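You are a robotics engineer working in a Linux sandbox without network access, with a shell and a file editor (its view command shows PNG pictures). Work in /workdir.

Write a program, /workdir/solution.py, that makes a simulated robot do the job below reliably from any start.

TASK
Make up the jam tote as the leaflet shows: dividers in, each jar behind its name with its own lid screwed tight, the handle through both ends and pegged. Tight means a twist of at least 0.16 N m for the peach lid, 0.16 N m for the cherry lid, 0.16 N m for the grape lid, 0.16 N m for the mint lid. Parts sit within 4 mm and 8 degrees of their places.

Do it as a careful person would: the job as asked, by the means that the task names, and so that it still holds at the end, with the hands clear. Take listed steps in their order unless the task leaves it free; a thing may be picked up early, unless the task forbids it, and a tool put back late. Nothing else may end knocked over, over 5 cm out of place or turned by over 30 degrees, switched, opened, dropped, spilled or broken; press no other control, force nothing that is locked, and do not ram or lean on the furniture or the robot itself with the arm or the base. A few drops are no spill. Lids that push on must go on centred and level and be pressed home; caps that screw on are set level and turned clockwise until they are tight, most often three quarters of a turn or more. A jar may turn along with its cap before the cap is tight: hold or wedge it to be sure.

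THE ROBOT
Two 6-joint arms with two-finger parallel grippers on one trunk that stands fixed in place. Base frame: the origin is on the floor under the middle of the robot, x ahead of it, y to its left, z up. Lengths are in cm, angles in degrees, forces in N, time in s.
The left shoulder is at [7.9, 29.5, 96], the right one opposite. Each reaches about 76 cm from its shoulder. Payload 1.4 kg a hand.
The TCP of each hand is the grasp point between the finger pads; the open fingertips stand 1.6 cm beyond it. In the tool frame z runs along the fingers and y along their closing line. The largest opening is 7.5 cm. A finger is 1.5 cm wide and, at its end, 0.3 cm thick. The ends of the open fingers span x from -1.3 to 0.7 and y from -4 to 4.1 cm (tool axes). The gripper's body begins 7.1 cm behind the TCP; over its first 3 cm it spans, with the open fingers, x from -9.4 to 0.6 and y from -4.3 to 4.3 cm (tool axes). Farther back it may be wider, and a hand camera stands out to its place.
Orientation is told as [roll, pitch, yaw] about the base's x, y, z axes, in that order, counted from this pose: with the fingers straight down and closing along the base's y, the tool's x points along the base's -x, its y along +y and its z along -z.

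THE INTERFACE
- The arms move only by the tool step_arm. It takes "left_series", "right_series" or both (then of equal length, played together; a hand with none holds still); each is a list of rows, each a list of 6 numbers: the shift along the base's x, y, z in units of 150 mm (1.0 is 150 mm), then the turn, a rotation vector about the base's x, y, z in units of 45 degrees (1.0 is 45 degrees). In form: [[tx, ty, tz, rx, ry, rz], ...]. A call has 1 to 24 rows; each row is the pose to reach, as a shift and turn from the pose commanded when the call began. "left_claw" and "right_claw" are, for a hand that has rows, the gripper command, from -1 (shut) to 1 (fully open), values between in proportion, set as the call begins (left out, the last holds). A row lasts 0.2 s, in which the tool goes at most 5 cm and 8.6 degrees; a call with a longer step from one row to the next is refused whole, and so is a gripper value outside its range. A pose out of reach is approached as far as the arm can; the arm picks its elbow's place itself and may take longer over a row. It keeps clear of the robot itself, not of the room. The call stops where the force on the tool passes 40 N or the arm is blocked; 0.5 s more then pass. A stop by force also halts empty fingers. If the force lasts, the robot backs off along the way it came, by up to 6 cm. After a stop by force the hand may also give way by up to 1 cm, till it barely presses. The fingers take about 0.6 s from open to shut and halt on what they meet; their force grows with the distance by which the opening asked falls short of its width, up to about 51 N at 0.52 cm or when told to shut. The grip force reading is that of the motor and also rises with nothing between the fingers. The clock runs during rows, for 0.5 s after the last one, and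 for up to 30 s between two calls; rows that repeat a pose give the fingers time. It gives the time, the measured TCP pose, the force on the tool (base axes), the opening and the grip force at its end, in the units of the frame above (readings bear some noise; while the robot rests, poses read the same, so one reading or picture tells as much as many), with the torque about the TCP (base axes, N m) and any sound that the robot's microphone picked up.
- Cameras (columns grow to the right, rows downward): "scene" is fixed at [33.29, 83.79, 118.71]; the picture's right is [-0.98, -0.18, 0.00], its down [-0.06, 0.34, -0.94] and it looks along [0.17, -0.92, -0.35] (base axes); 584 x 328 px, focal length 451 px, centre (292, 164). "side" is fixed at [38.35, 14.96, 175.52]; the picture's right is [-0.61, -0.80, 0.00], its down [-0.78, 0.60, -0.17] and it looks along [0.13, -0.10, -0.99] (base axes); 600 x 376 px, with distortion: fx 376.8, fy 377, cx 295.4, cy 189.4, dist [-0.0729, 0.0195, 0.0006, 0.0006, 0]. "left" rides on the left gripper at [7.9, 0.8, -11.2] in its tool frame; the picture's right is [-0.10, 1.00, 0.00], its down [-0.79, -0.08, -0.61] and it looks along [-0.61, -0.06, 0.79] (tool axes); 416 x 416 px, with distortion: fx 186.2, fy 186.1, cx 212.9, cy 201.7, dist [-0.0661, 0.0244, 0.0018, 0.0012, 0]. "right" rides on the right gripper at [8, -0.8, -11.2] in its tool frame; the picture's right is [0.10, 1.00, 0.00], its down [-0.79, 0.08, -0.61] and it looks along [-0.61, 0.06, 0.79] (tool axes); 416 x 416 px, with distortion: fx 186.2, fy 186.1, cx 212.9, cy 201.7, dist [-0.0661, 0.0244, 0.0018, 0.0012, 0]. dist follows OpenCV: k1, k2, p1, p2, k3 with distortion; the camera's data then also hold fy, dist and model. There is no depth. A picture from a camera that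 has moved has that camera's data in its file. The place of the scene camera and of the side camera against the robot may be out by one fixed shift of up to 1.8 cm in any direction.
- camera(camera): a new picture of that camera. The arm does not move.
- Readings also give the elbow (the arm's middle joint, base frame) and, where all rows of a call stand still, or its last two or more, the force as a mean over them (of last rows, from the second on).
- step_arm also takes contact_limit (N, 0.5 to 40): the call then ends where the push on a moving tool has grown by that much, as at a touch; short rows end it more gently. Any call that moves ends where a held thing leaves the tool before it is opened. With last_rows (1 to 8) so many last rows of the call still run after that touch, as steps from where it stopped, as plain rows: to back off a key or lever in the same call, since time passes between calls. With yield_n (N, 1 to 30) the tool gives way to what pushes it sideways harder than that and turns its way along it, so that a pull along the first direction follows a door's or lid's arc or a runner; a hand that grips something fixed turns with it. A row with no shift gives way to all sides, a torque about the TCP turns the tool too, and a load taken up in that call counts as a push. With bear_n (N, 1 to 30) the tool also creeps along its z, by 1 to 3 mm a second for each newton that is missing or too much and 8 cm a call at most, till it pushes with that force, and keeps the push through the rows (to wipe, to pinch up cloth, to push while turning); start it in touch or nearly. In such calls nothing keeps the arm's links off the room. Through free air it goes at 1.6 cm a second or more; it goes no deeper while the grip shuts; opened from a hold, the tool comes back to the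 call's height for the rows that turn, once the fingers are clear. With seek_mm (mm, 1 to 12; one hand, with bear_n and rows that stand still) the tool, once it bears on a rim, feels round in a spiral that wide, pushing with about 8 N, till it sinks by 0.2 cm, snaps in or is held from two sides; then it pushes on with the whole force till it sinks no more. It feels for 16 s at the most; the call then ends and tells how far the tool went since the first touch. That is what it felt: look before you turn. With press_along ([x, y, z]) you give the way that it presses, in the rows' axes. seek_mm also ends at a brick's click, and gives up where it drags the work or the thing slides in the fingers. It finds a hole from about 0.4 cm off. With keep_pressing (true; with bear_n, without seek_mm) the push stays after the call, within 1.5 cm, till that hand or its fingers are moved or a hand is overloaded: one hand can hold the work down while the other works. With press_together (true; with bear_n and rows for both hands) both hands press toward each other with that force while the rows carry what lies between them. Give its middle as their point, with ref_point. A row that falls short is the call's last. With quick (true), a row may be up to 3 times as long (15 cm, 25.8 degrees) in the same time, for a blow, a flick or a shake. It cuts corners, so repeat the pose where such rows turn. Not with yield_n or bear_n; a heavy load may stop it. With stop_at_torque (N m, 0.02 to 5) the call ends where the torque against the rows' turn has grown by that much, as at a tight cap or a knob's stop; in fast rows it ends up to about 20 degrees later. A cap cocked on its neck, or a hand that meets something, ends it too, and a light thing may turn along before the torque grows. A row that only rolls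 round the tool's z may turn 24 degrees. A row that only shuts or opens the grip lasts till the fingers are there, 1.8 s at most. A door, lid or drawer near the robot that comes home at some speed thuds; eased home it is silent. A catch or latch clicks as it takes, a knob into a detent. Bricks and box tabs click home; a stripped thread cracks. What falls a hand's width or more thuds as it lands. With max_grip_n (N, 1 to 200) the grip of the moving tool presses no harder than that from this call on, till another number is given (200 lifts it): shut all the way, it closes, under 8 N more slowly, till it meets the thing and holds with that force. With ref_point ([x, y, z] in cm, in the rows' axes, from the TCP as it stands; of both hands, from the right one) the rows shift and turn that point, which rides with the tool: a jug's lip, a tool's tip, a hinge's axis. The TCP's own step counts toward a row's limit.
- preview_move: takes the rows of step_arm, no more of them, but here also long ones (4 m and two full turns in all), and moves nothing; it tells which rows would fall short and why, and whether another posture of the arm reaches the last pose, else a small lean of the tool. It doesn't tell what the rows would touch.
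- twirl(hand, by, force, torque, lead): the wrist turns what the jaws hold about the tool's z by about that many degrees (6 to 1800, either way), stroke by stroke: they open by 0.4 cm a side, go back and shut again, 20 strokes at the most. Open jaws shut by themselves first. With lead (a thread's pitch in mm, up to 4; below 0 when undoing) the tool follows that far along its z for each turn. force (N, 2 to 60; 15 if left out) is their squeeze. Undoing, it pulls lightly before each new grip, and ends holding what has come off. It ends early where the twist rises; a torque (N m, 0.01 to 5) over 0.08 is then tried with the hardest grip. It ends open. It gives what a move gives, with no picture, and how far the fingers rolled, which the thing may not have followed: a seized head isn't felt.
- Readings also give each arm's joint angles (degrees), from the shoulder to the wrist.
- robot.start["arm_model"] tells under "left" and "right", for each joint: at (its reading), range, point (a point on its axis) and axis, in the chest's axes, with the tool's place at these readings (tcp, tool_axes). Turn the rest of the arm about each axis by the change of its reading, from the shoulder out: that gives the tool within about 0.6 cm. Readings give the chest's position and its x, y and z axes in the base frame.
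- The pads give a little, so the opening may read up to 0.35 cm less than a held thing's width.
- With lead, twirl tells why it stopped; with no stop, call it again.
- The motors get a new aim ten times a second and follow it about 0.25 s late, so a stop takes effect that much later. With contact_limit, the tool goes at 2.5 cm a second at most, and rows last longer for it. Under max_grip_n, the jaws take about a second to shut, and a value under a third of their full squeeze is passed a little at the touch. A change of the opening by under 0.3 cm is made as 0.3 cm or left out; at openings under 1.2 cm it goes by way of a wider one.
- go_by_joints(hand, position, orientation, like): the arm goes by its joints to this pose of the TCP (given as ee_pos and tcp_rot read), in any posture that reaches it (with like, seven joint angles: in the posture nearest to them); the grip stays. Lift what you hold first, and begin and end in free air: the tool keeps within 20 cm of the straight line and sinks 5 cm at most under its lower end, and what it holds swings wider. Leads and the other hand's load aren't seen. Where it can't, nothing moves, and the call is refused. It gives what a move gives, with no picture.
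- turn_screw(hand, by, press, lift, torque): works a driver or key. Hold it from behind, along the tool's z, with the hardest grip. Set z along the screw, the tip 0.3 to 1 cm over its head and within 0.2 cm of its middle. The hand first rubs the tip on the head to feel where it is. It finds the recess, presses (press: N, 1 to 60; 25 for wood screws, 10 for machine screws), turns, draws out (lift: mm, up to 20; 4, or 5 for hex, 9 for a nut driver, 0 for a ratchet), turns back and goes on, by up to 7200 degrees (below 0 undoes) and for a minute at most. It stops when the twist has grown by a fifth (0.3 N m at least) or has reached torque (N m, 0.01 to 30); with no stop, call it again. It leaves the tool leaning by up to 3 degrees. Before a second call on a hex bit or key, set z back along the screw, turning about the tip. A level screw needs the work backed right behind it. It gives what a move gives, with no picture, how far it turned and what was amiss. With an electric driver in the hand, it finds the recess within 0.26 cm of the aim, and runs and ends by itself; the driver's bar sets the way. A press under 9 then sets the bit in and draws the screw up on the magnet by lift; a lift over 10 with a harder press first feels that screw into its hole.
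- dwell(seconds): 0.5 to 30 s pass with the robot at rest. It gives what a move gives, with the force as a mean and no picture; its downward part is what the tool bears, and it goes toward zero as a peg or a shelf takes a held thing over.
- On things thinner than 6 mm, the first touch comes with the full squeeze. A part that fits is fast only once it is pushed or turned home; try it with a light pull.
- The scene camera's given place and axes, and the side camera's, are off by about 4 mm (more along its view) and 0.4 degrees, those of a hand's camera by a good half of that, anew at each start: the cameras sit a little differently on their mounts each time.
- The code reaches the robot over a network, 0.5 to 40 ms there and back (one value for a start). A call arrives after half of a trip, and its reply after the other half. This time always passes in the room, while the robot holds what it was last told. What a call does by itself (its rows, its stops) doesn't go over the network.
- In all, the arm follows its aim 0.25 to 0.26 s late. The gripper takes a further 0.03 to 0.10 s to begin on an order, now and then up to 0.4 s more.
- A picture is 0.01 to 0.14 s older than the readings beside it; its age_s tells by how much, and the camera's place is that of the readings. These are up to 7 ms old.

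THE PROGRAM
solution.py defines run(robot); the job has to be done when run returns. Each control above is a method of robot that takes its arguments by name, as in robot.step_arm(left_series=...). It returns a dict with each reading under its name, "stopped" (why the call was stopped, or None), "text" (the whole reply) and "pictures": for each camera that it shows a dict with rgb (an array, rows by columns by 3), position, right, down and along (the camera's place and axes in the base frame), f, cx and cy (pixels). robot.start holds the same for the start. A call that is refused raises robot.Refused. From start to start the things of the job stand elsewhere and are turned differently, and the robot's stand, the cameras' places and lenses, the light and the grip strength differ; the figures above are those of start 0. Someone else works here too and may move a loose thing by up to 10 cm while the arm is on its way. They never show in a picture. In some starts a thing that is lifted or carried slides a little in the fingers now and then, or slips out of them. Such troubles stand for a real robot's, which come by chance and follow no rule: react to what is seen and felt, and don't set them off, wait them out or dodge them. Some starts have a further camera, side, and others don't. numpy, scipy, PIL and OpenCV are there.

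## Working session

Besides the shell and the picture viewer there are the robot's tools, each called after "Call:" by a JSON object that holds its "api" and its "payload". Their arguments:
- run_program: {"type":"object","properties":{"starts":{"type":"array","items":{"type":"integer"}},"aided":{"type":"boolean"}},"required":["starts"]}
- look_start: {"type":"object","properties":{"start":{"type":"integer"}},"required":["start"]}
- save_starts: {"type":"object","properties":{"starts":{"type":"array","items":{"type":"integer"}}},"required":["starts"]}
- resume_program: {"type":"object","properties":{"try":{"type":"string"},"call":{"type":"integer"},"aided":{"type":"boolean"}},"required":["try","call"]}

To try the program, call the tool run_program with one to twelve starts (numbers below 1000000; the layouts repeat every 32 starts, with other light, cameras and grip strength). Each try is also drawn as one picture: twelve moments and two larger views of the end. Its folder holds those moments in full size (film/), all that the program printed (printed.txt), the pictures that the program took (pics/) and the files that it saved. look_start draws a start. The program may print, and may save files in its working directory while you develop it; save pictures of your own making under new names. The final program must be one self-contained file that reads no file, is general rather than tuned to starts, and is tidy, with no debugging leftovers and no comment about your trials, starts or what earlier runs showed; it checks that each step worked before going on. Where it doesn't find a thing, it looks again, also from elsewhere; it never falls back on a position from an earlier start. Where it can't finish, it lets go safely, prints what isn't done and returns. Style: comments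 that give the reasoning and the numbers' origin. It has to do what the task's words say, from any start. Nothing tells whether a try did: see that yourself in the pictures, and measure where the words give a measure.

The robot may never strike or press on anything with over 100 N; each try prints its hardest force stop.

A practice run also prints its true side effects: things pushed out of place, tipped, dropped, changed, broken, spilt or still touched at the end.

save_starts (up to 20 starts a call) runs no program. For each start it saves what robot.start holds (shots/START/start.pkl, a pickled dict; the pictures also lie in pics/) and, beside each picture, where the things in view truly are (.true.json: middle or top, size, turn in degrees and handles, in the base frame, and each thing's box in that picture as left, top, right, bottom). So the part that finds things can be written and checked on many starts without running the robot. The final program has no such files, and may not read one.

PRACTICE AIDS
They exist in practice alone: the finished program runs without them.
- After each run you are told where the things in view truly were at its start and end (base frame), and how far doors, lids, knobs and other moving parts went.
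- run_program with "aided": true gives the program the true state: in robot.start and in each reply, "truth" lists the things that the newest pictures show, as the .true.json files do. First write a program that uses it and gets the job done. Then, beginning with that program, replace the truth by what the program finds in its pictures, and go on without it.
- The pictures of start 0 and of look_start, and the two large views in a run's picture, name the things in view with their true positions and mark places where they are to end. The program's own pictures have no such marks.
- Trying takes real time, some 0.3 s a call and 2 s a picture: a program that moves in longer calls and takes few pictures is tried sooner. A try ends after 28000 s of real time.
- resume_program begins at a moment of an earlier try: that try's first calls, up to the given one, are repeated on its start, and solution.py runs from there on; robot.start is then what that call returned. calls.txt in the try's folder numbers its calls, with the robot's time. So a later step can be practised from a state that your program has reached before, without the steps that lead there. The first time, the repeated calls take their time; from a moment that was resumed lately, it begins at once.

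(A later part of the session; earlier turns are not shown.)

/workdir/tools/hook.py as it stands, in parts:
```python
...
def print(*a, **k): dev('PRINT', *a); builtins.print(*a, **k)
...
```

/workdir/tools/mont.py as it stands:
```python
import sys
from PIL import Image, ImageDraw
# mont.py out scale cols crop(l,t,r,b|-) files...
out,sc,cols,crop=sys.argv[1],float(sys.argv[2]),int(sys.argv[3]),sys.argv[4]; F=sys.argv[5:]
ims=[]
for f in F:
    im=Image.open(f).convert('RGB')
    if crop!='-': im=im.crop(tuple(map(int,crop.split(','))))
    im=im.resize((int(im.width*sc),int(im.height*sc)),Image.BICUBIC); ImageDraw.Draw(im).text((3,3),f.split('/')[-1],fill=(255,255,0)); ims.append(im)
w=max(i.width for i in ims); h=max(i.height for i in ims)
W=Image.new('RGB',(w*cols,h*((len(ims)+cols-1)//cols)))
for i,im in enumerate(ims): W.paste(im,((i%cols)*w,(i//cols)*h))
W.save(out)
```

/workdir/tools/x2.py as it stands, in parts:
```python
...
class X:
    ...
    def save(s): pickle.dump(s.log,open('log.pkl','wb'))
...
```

```bash
cd /workdir; grep "^\[\(2[0-5]\)\]" runs/032_start14/moves.txt | cut -c1-330; ls runs/032_start14/film; cat runs/032_start14/printed.txt | tail -30 | cut -c1-250; for s in 1 2; do echo == $s; grep "stroke\|REL\|PRINT\|STOP" runs/032_start$s/dev.txt | cut -c1-200 | head -70; done
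```

```text
[21] r q [  8.6 -34.6  58.3  24.4 -29.2 -82.1] asked [ 0.01 -7.07 -1.25  8.29  0.01  0.01] first [ 0.   -1.08  0.04  1.04  0.    0.  ] miss [-0.19  0.33 -0.03  0.49  0.15 -0.08] j - xyz miss [-0.14 -0.28 -0.46] F [-0.1 -0.1 -1.3]
[23] l q [  6.4 -98.5  91.9  82.8   4.3  14.8] asked [ 20.27 -27.01  15.35  18.25   0.19   5.59] first [ 2.06 -2.75  1.56  1.86  0.02  0.57] miss [-0.36  0.93  0.58 -0.16 -0.44 -0.61] j - xyz miss [-0.07 -0.08 -0.63] F [1.5 0.  2. ]
00_0s.png
01_6s.png
02_25s.png
03_33s.png
04_38s.png
05_50s.png
06_56s.png
07_67s.png
08_73s.png
09_78s.png
10_89s.png
11_89s.png
Trouble (put the handle through both ends): the move with the handle went wrong: it slipped out
Trouble (put the handle through both ends): the handle is out of reach
Trouble (put the handle through both ends): the handle is out of reach
Trouble (put the handle through both ends): the handle is out of reach
Trouble (put the handle through both ends): the handle is out of reach
Trouble (put the handle through both ends): the handle is out of reach
Not done: put the handle through both ends; peg the handle's left end; peg the handle's right end
== 1
[68] stroke peach right 50 75.0 50.0 made 25 total 25 felt 0.09 False lid z 4.61 off [ 0.11 -0.01] [ 0.05 -0.  ]
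[68] REL 122.0 -162.0 [55.7, 3.9, 78.0] [55.7, 3.9, 80.6] 0 ([55.9, -4.0, 81.1], -90.0)
[76] stroke peach right 50 75.0 50.0 made 25 total 50 felt 0.11 False lid z 4.59 off [0.1  0.01] [ 0.09 -0.  ]
[76] REL 99.0 -163.0 [55.8, 3.9, 78.0] [55.8, 3.9, 80.6] 0 ([55.9, -4.0, 81.1], -90.0)
[82] stroke peach right 50 75.0 50.0 made 25 total 75 felt 0.09 False lid z 4.57 off [0.12 0.1 ] [0.14 0.04]
[82] REL 78.0 -167.0 [55.7, 3.8, 78.0] [55.7, 3.8, 80.6] 0 ([55.9, -4.0, 81.1], -90.0)
[88] stroke peach right 50 75.0 50.0 made 25 total 100 felt 0.08 False lid z 4.56 off [0.15 0.14] [0.19 0.09]
[88] REL 57.0 -171.0 [55.7, 3.8, 78.0] [55.7, 3.8, 80.5] 0 ([55.9, -4.0, 81.1], -90.0)
[94] stroke peach right 50 75.0 50.0 made 25 total 125 felt 0.06 False lid z 4.52 off [0.12 0.11] [0.24 0.14]
[94] REL 34.0 -174.0 [55.7, 3.8, 78.0] [55.7, 3.8, 80.5] 0 ([55.9, -4.0, 81.1], -90.0)
[100] stroke peach right 50 75.0 50.0 made 25 total 150 felt 0.07 False lid z 4.50 off [0.14 0.06] [0.3  0.16]
[100] REL 12.0 -176.0 [55.7, 3.9, 78.0] [55.7, 3.9, 80.5] 0 ([55.9, -4.0, 81.1], -90.0)
[106] stroke peach right 50 75.0 50.0 made 25 total 175 felt 0.09 False lid z 4.48 off [0.11 0.  ] [0.34 0.17]
[106] REL -12.0 -178.0 [55.8, 3.9, 78.0] [55.8, 3.9, 80.5] 0 ([55.9, -4.0, 81.1], -90.0)
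[112] stroke peach right 50 75.0 50.0 made 25 total 200 felt 0.08 False lid z 4.45 off [0.08 0.02] [0.38 0.18]
[112] REL -35.0 -178.0 [55.8, 3.9, 78.0] [55.8, 3.9, 80.4] 0 ([55.9, -4.0, 81.1], -90.0)
[118] stroke peach right 50 75.0 50.0 made 25 total 225 felt 0.11 False lid z 4.43 off [ 0.12 -0.05] [0.42 0.16]
[118] REL -57.0 179.0 [55.8, 4.0, 78.0] [55.8, 4.0, 80.4] 0 ([55.9, -3.9, 81.1], -90.0)
[124] stroke peach right 50 75.0 50.0 made 25 total 250 felt 0.08 False lid z 4.40 off [ 0.06 -0.11] [0.45 0.11]
[124] REL -79.0 177.0 [55.8, 4.1, 78.0] [55.8, 4.1, 80.4] 0 ([55.9, -3.9, 81.1], -90.0)
[130] stroke peach right 50 75.0 50.0 made 25 total 274 felt 0.10 False lid z 4.37 off [ 0.06 -0.13] [0.47 0.06]
[130] REL -101.0 175.0 [55.9, 4.1, 78.0] [55.9, 4.1, 80.4] 0 ([55.9, -3.9, 81.1], -90.0)
[136] stroke peach right 50 75.0 50.0 made 25 total 299 felt 0.07 False lid z 4.36 off [ 0.01 -0.14] [0.48 0.  ]
[136] REL -121.0 170.0 [55.9, 4.1, 78.0] [55.9, 4.1, 80.3] 0 ([55.9, -3.9, 81.1], -90.0)
[141] STOPPED stopped in row 18 (right hand): the arm was blocked; the commanded pose is now the measured one
[141] stroke peach right 50 75.0 50.0 made 23 total 322 felt 0.00 True lid z 4.35 off [ 0.12 -0.11] [ 0.52 -0.04]
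[141] REL -124.0 149.0 [55.8, 4.1, 78.0] [55.8, 4.1, 80.3] 0 ([56.0, -3.9, 81.1], -90.0)
[147] STOPPED stopped in row 18 (right hand): the arm was blocked; the commanded pose is now the measured one
[147] stroke peach right 50 75.0 50.0 made 24 total 346 felt 0.00 True lid z 4.34 off [ 0.13 -0.09] [ 0.58 -0.08]
[147] REL -134.0 137.0 [55.8, 4.1, 78.0] [55.8, 4.1, 80.3] 0 ([56.0, -3.9, 81.1], -90.0)
[153] STOPPED stopped in row 18 (right hand): the arm was blocked; the commanded pose is now the measured one
[153] stroke peach right 50 75.0 50.0 made 23 total 369 felt 0.00 True lid z 4.33 off [0.21 0.02] [ 0.6  -0.07]
[153] REL -137.0 117.0 [55.7, 3.9, 78.0] [55.7, 3.9, 80.3] 0 ([55.9, -3.9, 81.1], -90.0)
[159] STOPPED stopped in row 18 (right hand): the arm was blocked; the commanded pose is now the measured one
[159] stroke peach right 50 75.0 50.0 made 23 total 392 felt 0.00 True lid z 4.34 off [0.2  0.06] [ 0.6  -0.04]
[159] REL -137.0 94.0 [55.7, 3.9, 78.0] [55.7, 3.9, 80.3] 0 ([55.9, -3.9, 81.1], -90.0)
[165] STOPPED stopped in row 19 (right hand): the arm was blocked; the commanded pose is now the measured one
[165] stroke peach right 50 75.0 50.0 made 24 total 416 felt 0.00 True lid z 4.37 off [0.17 0.12] [0.6 0. ]
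[165] REL -137.0 69.0 [55.8, 4.0, 78.0] [55.8, 4.0, 80.3] 0 ([55.9, -3.9, 81.1], -90.0)
[171] STOPPED stopped in row 19 (right hand): the arm was blocked; the commanded pose is now the measured one
[171] stroke peach right 50 75.0 50.0 made 24 total 440 felt 0.00 True lid z 4.35 off [ 0.18 -0.  ] [0.6 0. ]
[171] REL -138.0 46.0 [55.7, 4.0, 78.0] [55.7, 4.0, 80.3] 0 ([55.9, -3.9, 81.1], -90.0)
[177] STOPPED stopped in row 19 (right hand): the arm was blocked; the commanded pose is now the measured one
[177] stroke peach right 50 75.0 50.0 made 23 total 463 felt 0.00 True lid z 4.34 off [ 0.19 -0.04] [ 0.6  -0.01]
[177] REL -137.0 22.0 [55.7, 4.0, 78.0] [55.7, 4.0, 80.3] 0 ([55.9, -3.9, 81.1], -90.0)
[183] STOPPED stopped in row 18 (right hand): the arm was blocked; the commanded pose is now the measured one
[183] stroke peach right 50 75.0 50.0 made 24 total 487 felt 0.00 True lid z 4.34 off [ 0.18 -0.05] [ 0.6  -0.03]
[183] REL -137.0 -1.0 [55.7, 4.0, 78.0] [55.7, 4.0, 80.3] 0 ([55.9, -3.9, 81.1], -90.0)
[189] STOPPED stopped in row 18 (right hand): the arm was blocked; the commanded pose is now the measured one
[189] stroke peach right 50 75.0 50.0 made 24 total 511 felt 0.00 True lid z 4.34 off [0.18 0.1 ] [0.6  0.01]
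[189] REL -137.0 -20.0 [55.7, 3.8, 78.0] [55.7, 3.8, 80.3] 0 ([55.9, -3.9, 81.1], -90.0)
[195] STOPPED stopped in row 19 (right hand): the arm was blocked; the commanded pose is now the measured one
[195] stroke peach right 50 75.0 50.0 made 23 total 534 felt 0.00 True lid z 4.34 off [0.17 0.01] [0.6  0.01]
[195] REL -137.0 -44.0 [55.8, 4.0, 78.0] [55.8, 4.0, 80.3] 0 ([55.9, -3.9, 81.1], -90.0)
[201] STOPPED stopped in row 18 (right hand): the arm was blocked; the commanded pose is now the measured one
[201] stroke peach right 50 75.0 50.0 made 24 total 558 felt 0.00 True lid z 4.34 off [0.18 0.07] [0.6  0.04]
[201] REL -137.0 -67.0 [55.7, 3.9, 78.0] [55.7, 3.9, 80.3] 0 ([55.9, -3.9, 81.1], -90.0)
[207] STOPPED stopped in row 19 (right hand): the arm was blocked; the commanded pose is now the measured one
[207] stroke peach right 50 75.0 50.0 made 24 total 582 felt 0.00 True lid z 4.34 off [0.18 0.02] [0.6  0.05]
[207] REL -139.0 -90.0 [55.7, 4.0, 78.0] [55.7, 4.0, 80.3] 0 ([55.9, -3.9, 81.1], -90.0)
[213] STOPPED stopped in row 19 (right hand): the arm was blocked; the commanded pose is now the measured one
[213] stroke peach right 50 75.0 50.0 made 23 total 605 felt 0.00 True lid z 4.34 off [ 0.15 -0.04] [0.6  0.03]
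[213] REL -139.0 -114.0 [55.8, 4.1, 78.0] [55.8, 4.1, 80.3] 0 ([55.9, -3.9, 81.1], -90.0)
[219] STOPPED stopped in row 19 (right hand): the arm was blocked; the commanded pose is now the measured one
[219] stroke peach right 50 75.0 50.0 made 23 total 628 felt 0.00 True lid z 4.34 off [ 0.17 -0.05] [0.6  0.01]
[219] REL -139.0 -137.0 [55.7, 4.1, 78.0] [55.7, 4.1, 80.3] 0 ([55.9, -3.9, 81.1], -90.0)
[225] STOPPED stopped in row 19 (right hand): the arm was blocked; the commanded pose is now the measured one
[225] stroke peach right 50 75.0 50.0 made 24 total 652 felt 0.00 True lid z 4.33 off [0.2  0.05] [0.6  0.03]
[225] REL -140.0 -159.0 [55.7, 4.0, 78.0] [55.7, 4.0, 80.3] 0 ([55.9, -3.9, 81.1], -90.0)
[231] STOPPED stopped in row 19 (right hand): the arm was blocked; the commanded pose is now the measured one
== 2
[74] stroke peach right 45 75.0 52.5 made 23 total 23 felt 0.06 False lid z 4.64 off [-0.11 -0.15] [-0.04 -0.06]
[74] REL 125.0 -155.0 [56.0, 4.1, 78.0] [56.0, 4.1, 80.6] 0 ([56.0, -4.0, 81.1], -90.0)
[82] stroke peach right 45 75.0 52.5 made 23 total 46 felt 0.08 False lid z 4.61 off [0.1  0.13] [-0.   -0.01]
[82] REL 114.0 -166.0 [55.9, 3.7, 78.0] [55.9, 3.7, 80.6] 0 ([56.0, -4.0, 81.1], -90.0)
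[88] stroke peach right 45 75.0 52.5 made 23 total 68 felt 0.12 False lid z 4.60 off [0.19 0.26] [0.07 0.09]
[88] REL 97.0 -172.0 [55.8, 3.6, 78.0] [55.8, 3.6, 80.6] 0 ([56.0, -4.0, 81.1], -90.0)
[94] stroke peach right 45 75.0 52.5 made 23 total 92 felt 0.08 False lid z 4.59 off [0.19 0.36] [0.15 0.24]
[94] REL 79.0 -176.0 [55.8, 3.5, 78.0] [55.8, 3.5, 80.6] 0 ([56.0, -4.0, 81.1], -90.0)
[100] stroke peach right 45 75.0 52.5 made 23 total 114 felt 0.02 False lid z 4.57 off [0.2  0.27] [0.23 0.34]
[100] REL 60.0 -179.0 [55.8, 3.6, 78.0] [55.8, 3.6, 80.5] 0 ([56.0, -4.0, 81.1], -90.0)
[106] stroke peach right 45 75.0 52.5 made 23 total 137 felt 0.08 False lid z 4.54 off [0.1  0.12] [0.27 0.39]
[106] REL 41.0 176.0 [56.0, 3.8, 78.0] [56.0, 3.8, 80.5] 0 ([56.0, -4.0, 81.1], -90.0)
[112] stroke peach right 45 75.0 52.5 made 23 total 160 felt 0.04 False lid z 4.53 off [ 0.09 -0.06] [0.31 0.37]
[112] REL 26.0 168.0 [56.0, 4.0, 78.0] [56.0, 4.0, 80.5] 0 ([56.0, -3.9, 81.1], -90.0)
[118] stroke peach right 45 75.0 52.5 made 23 total 183 felt 0.05 False lid z 4.50 off [ 0.05 -0.03] [0.33 0.35]
[118] REL 8.0 163.0 [56.0, 3.9, 78.0] [56.0, 3.9, 80.5] 0 ([56.0, -3.9, 81.1], -90.0)
[124] stroke peach right 45 75.0 52.5 made 23 total 206 felt 0.08 False lid z 4.49 off [0.09 0.03] [0.36 0.37]
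[124] REL -7.0 155.0 [55.9, 3.8, 78.0] [55.9, 3.8, 80.5] 0 ([56.0, -3.9, 81.1], -90.0)
[130] stroke peach right 45 75.0 52.5 made 23 total 228 felt 0.05 False lid z 4.46 off [0.09 0.05] [0.4  0.38]
[130] REL -27.0 152.0 [56.0, 3.8, 78.0] [56.0, 3.8, 80.4] 0 ([56.0, -3.9, 81.1], -90.0)
[136] stroke peach right 45 75.0 52.5 made 23 total 251 felt 0.10 False lid z 4.44 off [0.17 0.  ] [0.46 0.39]
[136] REL -47.0 150.0 [55.9, 3.9, 78.0] [55.9, 3.9, 80.4] 0 ([56.0, -3.9, 81.1], -90.0)
[142] stroke peach right 45 75.0 52.5 made 23 total 274 felt 0.05 False lid z 4.43 off [ 0.08 -0.13] [0.49 0.34]
[142] REL -62.0 142.0 [56.0, 4.1, 78.0] [56.0, 4.1, 80.4] 0 ([56.0, -3.9, 81.1], -90.0)
[148] stroke peach right 45 75.0 52.5 made 23 total 297 felt 0.06 False lid z 4.41 off [ 0.06 -0.17] [0.52 0.27]
[148] REL -80.0 138.0 [56.0, 4.2, 78.0] [56.0, 4.2, 80.4] 0 ([56.0, -3.8, 81.1], -90.0)
[154] stroke peach right 45 75.0 52.5 made 23 total 319 felt 0.09 True lid z 4.39 off [-0.07 -0.12] [0.49 0.22]
[154] REL -98.0 134.0 [56.1, 4.1, 78.0] [56.1, 4.1, 80.4] 0 ([56.0, -3.8, 81.1], -90.0)
[160] stroke peach right 45 75.0 52.5 made 22 total 342 felt 0.15 True lid z 4.37 off [ 0.06 -0.07] [0.52 0.19]
[160] REL -118.0 132.0 [56.0, 4.0, 78.0] [56.0, 4.0, 80.3] 0 ([56.0, -3.8, 81.1], -90.0)
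[166] stroke peach right 45 75.0 52.5 made 23 total 364 felt 0.13 True lid z 4.36 off [0.16 0.03] [0.58 0.21]
[166] REL -126.0 118.0 [55.8, 3.9, 78.0] [55.8, 3.9, 80.3] 0 ([56.0, -3.8, 81.1], -90.0)
[172] stroke peach right 45 75.0 52.5 made 23 total 387 felt 0.19 True lid z 4.37 off [0.07 0.14] [0.6  0.26]
[172] REL -132.0 101.0 [55.9, 3.8, 78.0] [55.9, 3.8, 80.3] 0 ([56.0, -3.8, 81.1], -90.0)
[178] stroke peach right 45 75.0 52.5 made 23 total 411 felt 0.12 True lid z 4.35 off [0.17 0.24] [0.6  0.36]
[178] REL -135.0 82.0 [55.8, 3.6, 78.0] [55.8, 3.6, 80.3] 0 ([56.0, -3.8, 81.1], -90.0)
[184] stroke peach right 45 75.0 52.5 made 23 total 434 felt 0.14 True lid z 4.36 off [-0.05  0.23] [0.58 0.45]
[184] REL -137.0 60.0 [56.1, 3.7, 78.0] [56.1, 3.7, 80.3] 0 ([56.0, -3.8, 81.1], -90.0)
[190] stroke peach right 45 75.0 52.5 made 23 total 457 felt 0.12 True lid z 4.45 off [0.19 0.33] [0.6  0.58]
[190] REL -137.0 39.0 [56.0, 4.1, 78.0] [56.0, 4.1, 80.3] 0 ([56.0, -3.8, 81.1], -91.0)
[196] stroke peach right 45 75.0 52.5 made 23 total 480 felt 0.19 True lid z 4.53 off [0.17 0.4 ] [0.6 0.6]
[196] REL -136.0 15.0 [56.2, 4.4, 78.0] [56.2, 4.4, 80.3] 0 ([56.0, -3.7, 81.1], -91.0)
[202] stroke peach right 45 75.0 52.5 made 23 total 503 felt 0.21 True lid z 4.53 off [0.   0.56] [0.6 0.6]
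[202] REL -136.0 -8.0 [56.4, 4.3, 78.0] [56.4, 4.3, 80.3] 0 ([56.0, -3.6, 81.1], -91.0)
[213] stroke peach right 45 75.0 52.5 made 23 total 526 felt 0.22 True lid z 4.50 off [0.11 0.25] [0.6 0.6]
[213] REL -136.0 -33.0 [56.1, 4.5, 78.0] [56.1, 4.5, 80.3] 0 ([56.0, -3.6, 81.1], -91.0)
[219] stroke peach right 45 75.0 52.5 made 23 total 548 felt 0.20 True lid z 4.56 off [0.19 0.48] [0.6 0.6]
[219] REL -136.0 -57.0 [56.1, 4.6, 78.0] [56.1, 4.6, 80.3] 0 ([56.0, -3.5, 81.1], -91.0)
[225] stroke peach right 45 75.0 52.5 made 23 total 572 felt 0.12 True lid z 4.56 off [0.18 0.47] [0.6 0.6]
[225] REL -136.0 -79.0 [56.3, 4.6, 78.0] [56.3, 4.6, 80.3] 0 ([56.1, -3.5, 81.1], -91.0)
[234] stroke peach right 45 75.0 52.5 made 23 total 595 felt 0.17 True lid z 4.54 off [-0.04  0.18] [0.58 0.6 ]
[234] REL -136.0 -106.0 [56.6, 4.7, 78.0] [56.6, 4.7, 80.3] 0 ([56.1, -3.4, 81.1], -92.0)
[242] stroke peach right 45 75.0 52.5 made 23 total 618 felt 0.11 True lid z 4.55 off [0.31 0.44] [0.6 0.6]
[242] REL -136.0 -123.0 [56.3, 4.6, 78.0] [56.3, 4.6, 80.3] 0 ([56.1, -3.3, 81.1], -92.0)
[251] stroke peach right 45 75.0 52.5 made 23 total 641 felt 0.09 True lid z 4.59 off [0.32 0.54] [0.6 0.6]
[251] REL -136.0 -146.0 [56.7, 4.9, 78.0] [56.7, 4.9, 80.3] 0 ([56.1, -3.2, 81.1], -92.0)
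[260] stroke peach right 45 75.0 52.5 made 23 total 664 felt 0.22 True lid z 4.60 off [0.32 0.65] [0.6 0.6]
[260] REL -136.0 -168.0 [56.8, 5.1, 78.0] [56.8, 5.1, 80.3] 0 ([56.2, -3.0, 81.1], -93.0)
[269] stroke peach right 45 75.0 52.5 made 23 total 687 felt 0.19 True lid z 4.61 off [0.32 0.67] [0.6 0.6]
[269] REL -136.0 165.0 [57.0, 5.4, 78.0] [57.0, 5.4, 80.3] 0 ([56.3, -2.7, 81.1], -93.0)
[277] PRINT Trouble (screw the peach lid tight): the fingers missed the peach lid
[283] PRINT Trouble (screw the peach lid tight): a straight move is out of reach
[283] PRINT Trouble (screw the peach lid tight): a straight move is out of reach
[283] PRINT Trouble (screw the peach lid tight): a straight move is out of reach
[283] PRINT Trouble (screw the peach lid tight): a straight move is out of reach
[283] PRINT Trouble (screw the peach lid tight): a straight move is out of reach
[283] PRINT Trouble (clearing the left hand): a straight move is out of reach
[283] PRINT Not done: screw the peach lid tight
```

```bash
cd /workdir; ls runs/032_start2/look01[6-9]* runs/032_start2/look02[0-6]* | tr '\n' ' '; grep "look True" runs/032_start2/dev.txt | sed -n 22,40p | cut -c1-220; grep "^\[1[6-9].\] F" runs/032_start2/dev.txt; python3 tools/mont.py tmp/m.png 0.6 3 0,0,832,600 runs/032_start2/look0162.jpg runs/032_start2/look0180.jpg runs/032_start2/look0186.jpg runs/032_start2/look0192.jpg runs/032_start2/look0198.jpg runs/032_start2/look0221.jpg 2>&1 | tail -3
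```

```text
runs/032_start2/look0163.jpg runs/032_start2/look0169.jpg runs/032_start2/look0175.jpg runs/032_start2/look0181.jpg runs/032_start2/look0187.jpg runs/032_start2/look0193.jpg runs/032_start2/look0199.jpg runs/032_start2/look0206.jpg runs/032_start2/look0208.jpg runs/032_start2/look0216.jpg runs/032_start2/look0222.jpg runs/032_start2/look0229.jpg runs/032_start2/look0231.jpg runs/032_start2/look0237.jpg runs/032_start2/look0246.jpg runs/032_start2/look0248.jpg runs/032_start2/look0255.jpg runs/032_start2/look0257.jpg runs/032_start2/look0264.jpg runs/032_start2/look0266.jpg [103] look True 0.5s r 0.74/1194 [ 0.01  0.   -0.02] | peach jar 0.67/61 [0.1  0.15 0.01 0.03 0.2  0.01] | peach lid 0.81/68 [ 0.13  0.15 -0.01  0.08  0.3   0.01]
[109] look True 0.4s r 0.74/1193 [-0.   -0.01 -0.01] | peach jar 0.66/63 [ 0.03  0.19 -0.    0.02 -0.05 -0.01] | peach lid 0.78/67 [ 0.03  0.19 -0.02  0.03 -0.06 -0.01]
[115] look True 0.5s r 0.74/1184 [ 0.01 -0.03  0.01] | peach jar 0.60/65 [ 0.05 -0.04 -0.    0.03 -0.02 -0.  ] | peach lid 0.80/70 [ 0.05 -0.04 -0.03  0.07 -0.   -0.  ]
[121] look True 0.5s r 0.75/1169 [0.01 0.03 0.04] | peach jar 0.61/62 [-0.04 -0.06 -0.    0.01 -0.05 -0.01] | peach lid 0.79/71 [-0.05 -0.06 -0.01 -0.05 -0.07 -0.01]
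[127] look True 0.5s r 0.74/1170 [ 0.02 -0.01  0.  ] | peach jar 0.57/62 [ 0.01  0.   -0.   -0.02  0.03  0.02] | peach lid 0.78/67 [ 0.02  0.01 -0.03 -0.04  0.05  0.02]
[133] look True 0.5s r 0.74/1185 [0.01 0.01 0.  ] | peach jar 0.59/60 [-0.08  0.04 -0.   -0.04 -0.03 -0.05] | peach lid 0.84/72 [-0.07  0.05 -0.02 -0.06 -0.1  -0.05]
[139] look True 0.5s r 0.75/1166 [-0.01 -0.02 -0.  ] | peach jar 0.58/61 [ 0.09  0.13  0.   -0.05 -0.01 -0.06] | peach lid 0.80/67 [ 0.09  0.14 -0.02 -0.04 -0.05 -0.06]
[145] look True 0.4s r 0.74/1166 [-0.02 -0.01 -0.01] | peach jar 0.57/59 [ 0.01  0.13 -0.01 -0.03 -0.04  0.01] | peach lid 0.82/70 [-0.    0.14 -0.03 -0.02  0.02  0.01]
[151] look True 0.5s r 0.74/1172 [0.03 0.01 0.  ] | peach jar 0.54/61 [ 0.13 -0.05 -0.    0.06 -0.02  0.07] | peach lid 0.81/69 [ 0.13 -0.05 -0.02  0.14 -0.07  0.07]
[157] look True 0.5s r 0.74/1154 [ 0.01 -0.01  0.01] | peach jar 0.49/59 [-0.12 -0.05 -0.01  0.08 -0.15 -0.08] | peach lid 0.82/70 [-0.14 -0.05 -0.03  0.13 -0.23 -0.08]
[163] look True 1.3s r 0.73/1166 [ 0.   -0.    0.01] | peach jar 0.45/62 [-0.09 -0.1  -0.01  0.04 -0.05  0.05] | peach lid 0.81/69 [-0.1  -0.1  -0.01  0.04 -0.03  0.05]
[169] look True 1.4s r 0.72/1172 [-0.   -0.01  0.02] | peach jar 0.44/65 [ 0.09 -0.11 -0.01 -0.    0.03 -0.06] | peach lid 0.77/70 [ 0.1  -0.1  -0.   -0.02  0.06 -0.06]
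[175] look True 1.4s r 0.72/1169 [-0.01  0.   -0.03] | peach jar 0.39/65 [-0.11 -0.1  -0.    0.05 -0.07 -0.02] | peach lid 0.84/69 [-0.11 -0.1  -0.02  0.04 -0.14 -0.02]
[181] look True 0.5s r 0.72/1178 [-0.   -0.01  0.01] | peach jar 0.48/62 [ 0.23  0.01  0.   -0.07  0.13 -0.04] | peach lid 0.81/66 [ 0.24  0.02  0.01 -0.09  0.2  -0.04]
[187] look True 0.5s r 0.73/1147 [0.01 0.01 0.02] | peach jar 0.55/62 [-0.21 -0.08  0.   -0.19  0.02 -0.06] | peach lid 0.66/68 [-0.21 -0.05  0.09 -0.38  0.02 -0.06]
[193] look True 1.3s r 0.72/1179 [ 0.   -0.01 -0.01] | peach jar 0.44/63 [ 0.05 -0.02  0.   -0.57  0.1  -0.19] | peach lid 0.71/66 [ 0.06  0.04  0.08 -1.09  0.24 -0.19]
[199] look True 1.4s r 0.72/1166 [-0.01 -0.03 -0.  ] | peach jar 0.47/64 [ 0.18 -0.05  0.   -0.1   0.09 -0.11] | peach lid 0.66/65 [ 0.19 -0.04  0.01 -0.19  0.21 -0.11]
[206] look True 0.3s r 0.76/872 [ 0.02 -0.02  0.01] | tote 0.85/244 [ 0.02  0.14 -0.   -0.02 -0.08 -0.26]
[208] look True 0.4s r 0.72/1168 [-0.04 -0.02 -0.02] | peach jar 0.52/66 [-0.01 -0.08 -0.    0.06  0.03  0.03] | peach lid 0.63/71 [-0.01 -0.07 -0.02  0.11  0.1   0.03]
[165] F [ 0.   0.1 13.5] [ 0.14 -0.18  0.13]
[171] F [ 0.2 -1.8 14.9] [ 0.14 -0.04  0.19]
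[177] F [ 0.1 -0.2 15.6] [ 0.05 -0.16  0.12]
[183] F [ 1.2 -1.3 15.8] [ 0.13 -0.1   0.14]
[189] F [-0.4 -1.5 14.3] [ 0.08 -0.18  0.13]
[195] F [-1.8 -2.6 14.7] [ 0.1  -0.28  0.19]
    fp = builtins.open(filename, "rb")
FileNotFoundError: [Errno 2] No such file or directory: 'runs/032_start2/look0162.jpg'
```

```bash
cd /workdir; R=runs/032_start2; python3 tools/mont.py tmp/m.png 0.75 2 0,0,832,600 $R/look0175.jpg $R/look0187.jpg $R/look0199.jpg $R/look0257.jpg 2>&1 | tail -3
```

```text
(no output)
```

View /workdir/tmp/m.png

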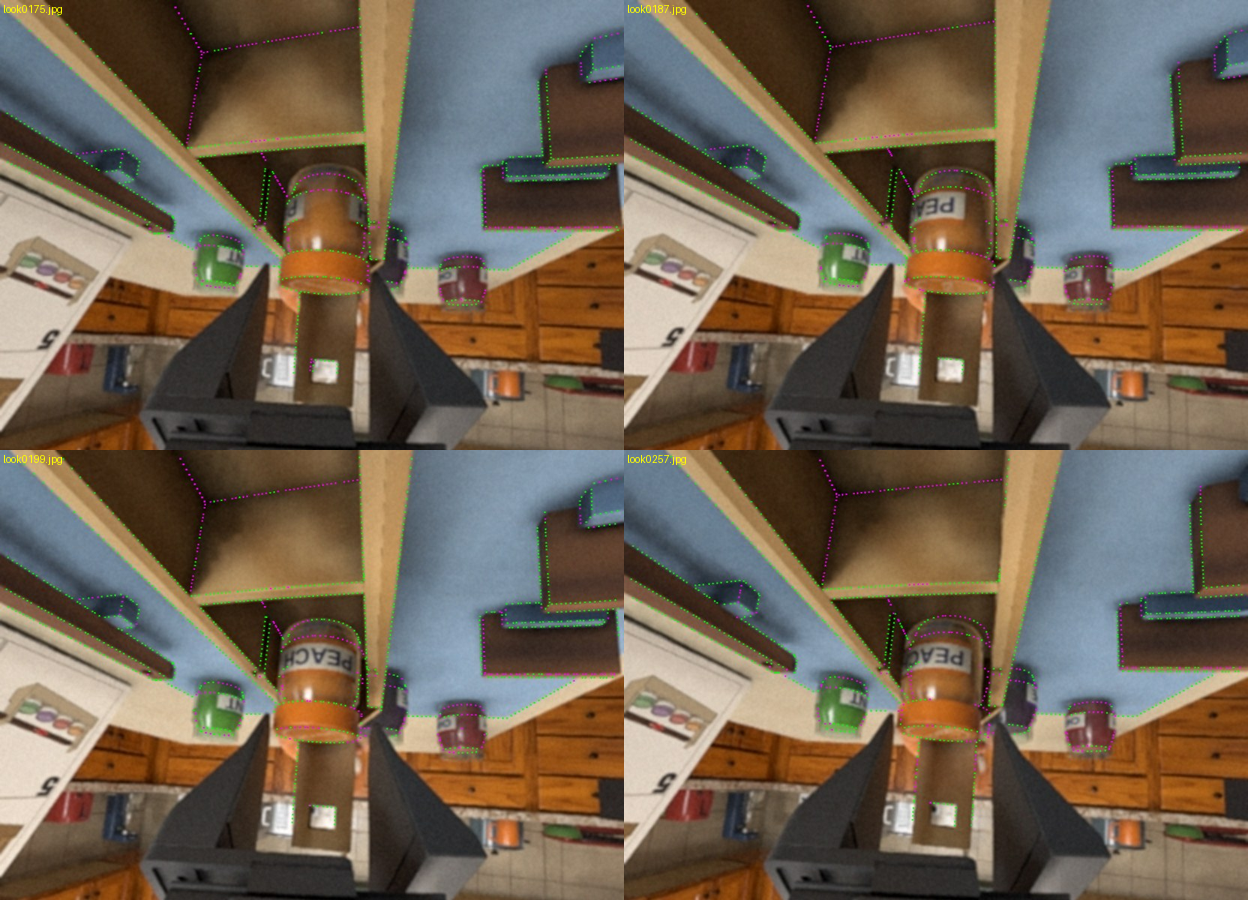

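```bash
cd /workdir; for s in 3 7; do echo == $s; grep -v "a straight move\|\] F \|settle" runs/032_start$s/dev.txt | cut -c1-230 | tail -28 | head -24; done; echo == 6;  grep "stroke\|REL\|PRINT\|STOP" runs/032_start6/dev.txt | cut -c1-140 | sed -n '1,4p;22,44p'
```

```text
== 3
[102] look True 0.6s l 0.84/1399 [-0.01  0.01 -0.01] | mint jar 0.71/18 [-0.05 -0.02 -0.    0.07  0.06  0.02] | mint lid 0.51/67 [-0.05 -0.02 -0.03  0.11  0.13  0.02]
[105] stroke mint left 45 -42.5 -75.0 made 32 total 192 felt 0.04 False lid z 4.49 off [ 0.23 -0.26] [ 0.39 -0.59]
[105] REL -128.0 -149.0 [55.8, -1.8, 78.0] [55.8, -1.8, 80.4] 0 ([56.0, 6.0, 81.1], -90.0)
[108] travel calls 2 0.3s left at [-1.95 -6.15 15.83] course -42 tilt 45 q [-31. -50.  62.  34.   7.  11.] err [ 0.03 -0.14  0.07]
[109] look True 0.4s l 0.90/1210 [ 0.02 -0.02  0.03] | tote 0.90/563 [-0.01 -0.   -0.   -0.01  0.11  0.08]
[111] look True 0.5s l 0.85/1438 [-0.    0.05 -0.01] | mint jar 0.63/16 [ 0.01  0.   -0.01  0.14 -0.04 -0.01] | mint lid 0.59/64 [-0.   -0.01 -0.01  0.23 -0.04 -0.02]
[114] stroke mint left 45 -42.5 -75.0 made 32 total 224 felt 0.06 False lid z 4.45 off [ 0.01 -0.18] [ 0.4 -0.6]
[114] REL -158.0 -150.0 [56.0, -1.8, 78.0] [56.0, -1.8, 80.4] 0 ([56.0, 5.9, 81.1], -90.0)
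[117] look True 0.5s l 0.86/1320 [-0.04 -0.01 -0.02] | mint jar 0.57/17 [ 0.02  0.01  0.   -0.    0.01  0.02] | mint lid 0.61/68 [ 0.02  0.02 -0.02  0.01  0.05  0.02]
[120] stroke mint left 45 -42.5 -75.0 made 32 total 256 felt 0.10 False lid z 4.43 off [ 0.  -0.2] [ 0.4 -0.6]
[120] REL 170.0 -149.0 [56.1, -1.9, 78.0] [56.1, -1.9, 80.4] 0 ([56.0, 5.9, 81.1], -90.0)
[123] look True 0.5s l 0.85/1417 [-0.02  0.02 -0.03] | mint jar 0.72/17 [-0.06 -0.03 -0.    0.05 -0.05  0.06] | mint lid 0.56/65 [-0.07 -0.04 -0.04  0.1  -0.06  0.06]
[126] stroke mint left 45 -42.5 -75.0 made 31 total 288 felt 0.17 False lid z 4.40 off [ 0.07 -0.18] [ 0.42 -0.6 ]
[126] REL 141.0 -150.0 [56.0, -1.9, 78.0] [56.0, -1.9, 80.3] 0 ([56.0, 5.9, 81.1], -90.0)
[129] travel calls 2 0.2s left at [-1.76 -6.26 15.73] course -42 tilt 45 q [-31. -49.  61.  35.   7.  11.] err [-0.14  0.03 -0.2 ]
[130] look True 0.3s l 0.87/1167 [-0.01 -0.02  0.02] | tote 0.89/533 [ 0.01 -0.01 -0.    0.    0.11 -0.  ]
[132] look True 1.5s l 0.83/1424 [0.02 0.03 0.02] | mint jar 0.12/15 [ 0.   -0.02 -0.02  0.03  0.03 -0.01] | mint lid 0.28/68 [ 0.01 -0.03 -0.05  0.1   0.02 -0.02]
[132] PRINT Trouble (screw the mint lid tight): the mint lid is not on its jar
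[135] travel calls 1 0.0s left at [ 1.75  3.17 12.87] course -7 tilt 33 q [-20. -41.  49.  51.   2. -15.] err [-0.06 -0.27  0.09]
[136] look True 0.6s l 0.84/1825 [-0.02 -0.    0.  ] | tote 0.86/1310 [ 0.03 -0.   -0.01  0.05  0.04 -0.01]
[136] recover calls 4 1.3s 
[137] travel calls 1 0.0s left at [-1.62 -6.22 15.65] course -45 tilt 50 q [-30. -52.  69.  25.  11.  12.] err [0.23 0.14 0.09]
[138] look True 0.3s l 0.85/1088 [0.03 0.01 0.04] | tote 0.88/491 [-0.04  0.03  0.    0.03 -0.04  0.06]
[140] look True 1.4s l 0.80/1287 [-0.   -0.   -0.01] | mint jar 0.16/13 [ 0.02 -0.01 -0.   -0.04 -0.09 -0.02] | mint lid 0.22/65 [ 0.01 -0.01 -0.01 -0.   -0.14 -0.02]
== 7
[47] travel calls 1 0.1s left at [-23.13  36.83  26.2 ] course -12 tilt 15 q [  7. -96.  88.  82.   7.  20.] err [ 0.15 -0.04  0.23]
[48] travel calls 1 0.1s right at [-2.28 -3.49  9.85] course 20 tilt 60 q [ 26. -55.  99. -11.   5.   1.] err [ 0.05 -0.05  0.13]
[49] look True 2.1s r 0.84/1591 [0.05 0.06 0.05] | tote 0.86/1177 [-0.03 -0.03  0.    0.02 -0.02 -0.29] | grape jar 0.37/41 [-0.06 -0.04  0.    0.03 -0.03 -0.29] | grape lid 0.86/45 [ 0.02  0.04  0.04 -0.2  -0.03  0.01]
[50] travel calls 1 0.1s left at [-7.69  6.06 12.58] course -87 tilt 47 q [-24. -56.  78.  35.  40.  54.] err [-0.12 -0.06  0.17]
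[53] look True 4.4s r 0.81/1455 [-0.02  0.01 -0.02] l 0.73/1305 [0.01 0.02 0.13] | tote 0.76/1840 [ 0.01  0.02 -0.   -0.02  0.05 -0.02] | grape jar 0.32/62 [ 0.03  0.01 -0.01 -0.02  0.06 -0.02] | grape lid 0.69/71 [ 0.02  0.02 -0.
[58] dipped [-0.11 -0.04  0.04 -0.08  1.1   0.98] 0.6000000000000005
[58] set_in calls 8 4.5s 
[59] press_home calls 1 0.0s (np.True_, array([-0.02,  0.1 ,  0.04, -0.07,  0.35,  0.11]))
[62] look True 3.3s r 0.80/1391 [ 0.01 -0.01 -0.01] l 0.73/1274 [ 0.05  0.06 -0.  ] | grape jar 0.38/30 [0.01 0.02 0.   0.03 0.08 0.04] | grape lid 0.72/69 [ 0.01 -0.02 -0.02 -0.06 -0.36  0.04]
[63] STATE set-the-grape-lid-on
[65] travel calls 1 0.1s right at [-25.36 -27.13  26.2 ] course 8 tilt 15 q [ -3. -97.  90.  85.  -3. -12.] err [ 0.01  0.05 -0.08]
[66] travel calls 1 0.1s left at [-0.71 -1.1   8.91] course 0 tilt 50 q [-42. -36.  55.  28. -29. -29.] err [ 0.06  0.08 -0.01]
[67] look True 0.6s l 0.80/1709 [0.02 0.01 0.04] | tote 0.82/1384 [ 0.02  0.04 -0.    0.05 -0.13  0.15]
[69] look True 1.6s l 0.78/1596 [ 0.03  0.03 -0.01] | grape jar 0.37/15 [-0.02 -0.    0.01 -0.05  0.11 -0.03] | grape lid 0.51/53 [-0.01  0.    0.02 -0.04  0.16 -0.03]
[74] stroke grape left 50 0.0 -67.5 made 67 total 67 felt 0.09 False lid z 4.63 off [-0.15 -0.11] [-0.06 -0.04]
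[74] REL 66.0 -131.0 [56.1, -6.5, 78.0] [56.1, -6.5, 80.6] 0 ([56.0, -4.0, 81.1], -90.0)
[77] look True 1.7s l 0.78/1634 [-0.02 -0.   -0.01] | grape jar 0.36/12 [-0.09 -0.05 -0.01 -0.04 -0.03 -0.01] | grape lid 0.38/70 [-0.09 -0.05 -0.09 -0.07 -0.04 -0.01]
[77] PRINT Trouble (screw the grape lid tight): the grape lid is not on its jar
[80] travel calls 1 0.0s left at [-2.28 -0.45 12.54] course -0 tilt 45 q [-37. -47.  64.  27. -12. -37.] err [-0.19 -0.09 -0.03]
[81] look True 0.6s l 0.81/1751 [-0.06 -0.03 -0.08] | tote 0.82/1283 [ 0.01  0.01  0.01  0.06 -0.1  -0.  ]
[81] recover calls 4 1.2s 
[82] travel calls 1 0.0s left at [-0.87 -2.6  12.83] course 2 tilt 50 q [-44. -35.  43.  40. -31. -33.] err [ 0.13  0.2  -0.05]
[83] look True 0.6s l 0.81/1740 [0.05 0.04 0.1 ] | tote 0.81/1286 [ 0.03 -0.03 -0.02 -0.08  0.04 -0.1 ]
[85] look True 1.7s l 0.76/1735 [-0.01  0.04 -0.04] | grape jar 0.42/15 [-0.03  0.01  0.01 -0.02  0.06  0.02] | grape lid 0.28/66 [-0.02  0.01  0.02 -0.03  0.04  0.02]
== 6
[78] stroke peach right 50 75.0 37.5 made 38 total 38 felt 0.08 False lid z 4.60 off [0.03 0.26] [0.01 0.1 ]
[78] REL -158.0 118.0 [55.8, 3.7, 78.0] [55.8, 3.7, 80.6] 0 ([55.9, -3.9, 81.1], -89.0)
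[84] stroke peach right 50 75.0 37.5 made 38 total 76 felt 0.09 False lid z 4.59 off [0.1 0.4] [0.05 0.27]
[84] REL 172.0 113.0 [55.7, 3.5, 78.0] [55.7, 3.5, 80.6] 0 ([55.9, -3.9, 81.1], -89.0)
```

```bash
cd /workdir; grep "stroke\|REL\|PRINT\|STOP" runs/032_start6/dev.txt | cut -c1-140 | sed -n '5,22p';  python3 tools/mont.py tmp/m.png 0.75 2 0,0,832,600 runs/032_start3/look0123.jpg runs/032_start3/look0132.jpg runs/032_start7/look0069.jpg runs/032_start7/look0085.jpg 2>&1 | tail -3
```

```text
[90] stroke peach right 50 75.0 37.5 made 39 total 114 felt 0.08 False lid z 4.56 off [0.07 0.53] [0.08 0.48]
[90] REL 141.0 106.0 [55.7, 3.4, 78.0] [55.7, 3.4, 80.5] 0 ([55.9, -3.9, 81.1], -90.0)
[96] stroke peach right 50 75.0 37.5 made 38 total 152 felt 0.11 False lid z 4.53 off [0.22 0.62] [0.17 0.6 ]
[96] REL 110.0 103.0 [55.6, 3.3, 78.0] [55.6, 3.3, 80.5] 0 ([55.9, -3.9, 81.1], -90.0)
[102] stroke peach right 50 75.0 37.5 made 39 total 191 felt 0.08 False lid z 4.55 off [0.06 0.71] [0.19 0.6 ]
[102] REL 82.0 93.0 [56.0, 3.9, 78.0] [56.0, 3.9, 80.5] 0 ([55.9, -3.7, 81.1], -90.0)
[108] stroke peach right 50 75.0 37.5 made 38 total 229 felt 0.08 False lid z 4.53 off [0.01 0.88] [0.2 0.6]
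[108] REL 51.0 86.0 [56.0, 3.9, 78.0] [56.0, 3.9, 80.4] 0 ([55.8, -3.5, 81.1], -91.0)
[124] PRINT Trouble (screw the peach lid tight): the fingers missed the peach lid
[135] PRINT Trouble (screw the peach lid tight): the fingers missed the peach lid
[135] PRINT Trouble (screw the peach lid tight): a straight move is out of reach
[135] PRINT Trouble (screw the peach lid tight): a straight move is out of reach
[135] PRINT Trouble (screw the peach lid tight): a straight move is out of reach
[135] PRINT Trouble (screw the peach lid tight): a straight move is out of reach
[135] PRINT Trouble (clearing the left hand): a straight move is out of reach
[137] PRINT Not done: screw the peach lid tight
```

View /workdir/tmp/m.png

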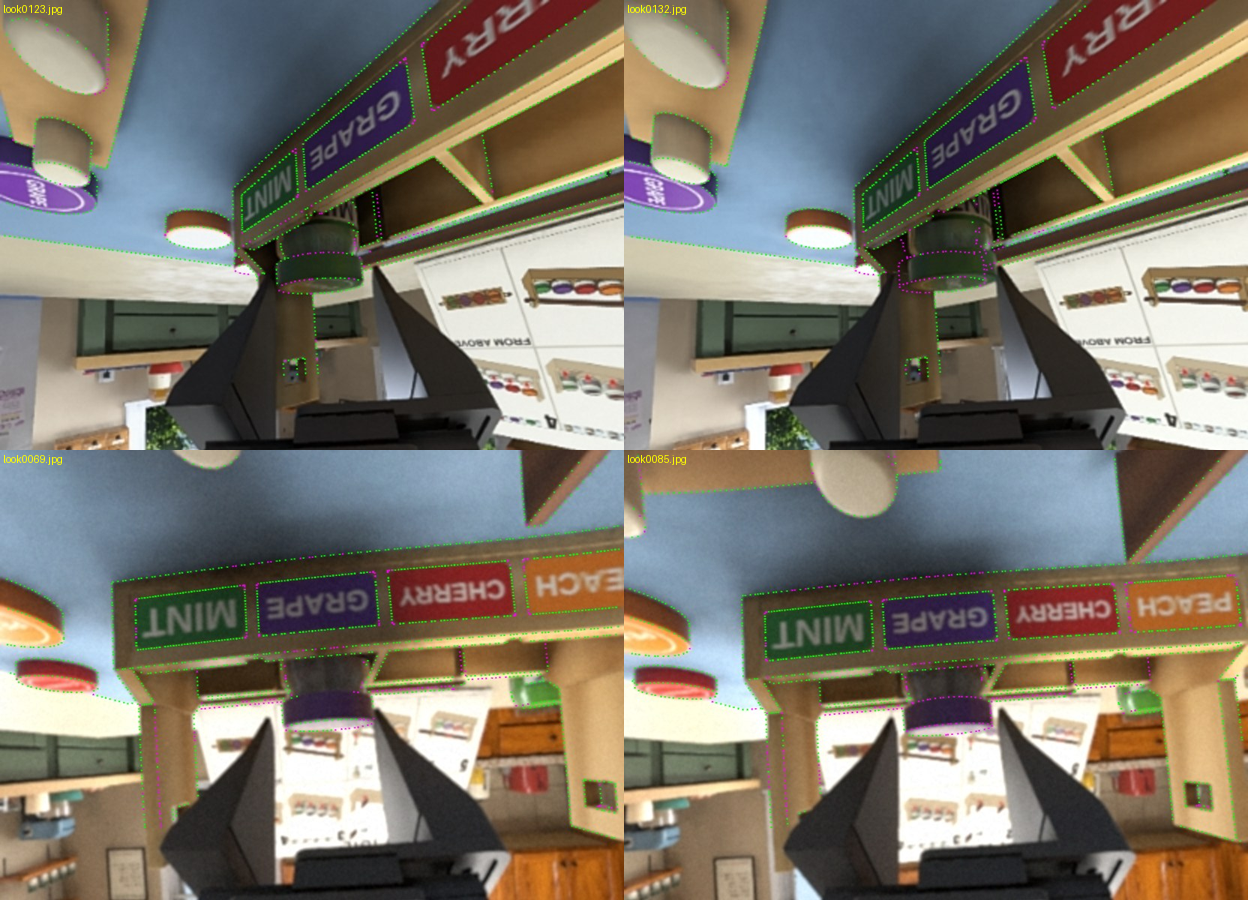

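```bash
cd /workdir; python3 -c "
from PIL import Image
im=Image.open('runs/032_start4/film.png'); print(im.size)
w,h=im.size
im.crop((0,int(h*0.55),w,h)).save('tmp/m.png')"; ls runs/032_start4 | grep -v look
```

```text
(1280, 1000)
calls.txt
dev.txt
film
film.png
moves.txt
pics
printed.txt
solution.py
state_0078_put-the-handle-through-both-ends.pkl
state_0106_peg-the-handles-left-end.pkl
state_0133_peg-the-handles-right-end.pkl
state_0135_end.pkl
```

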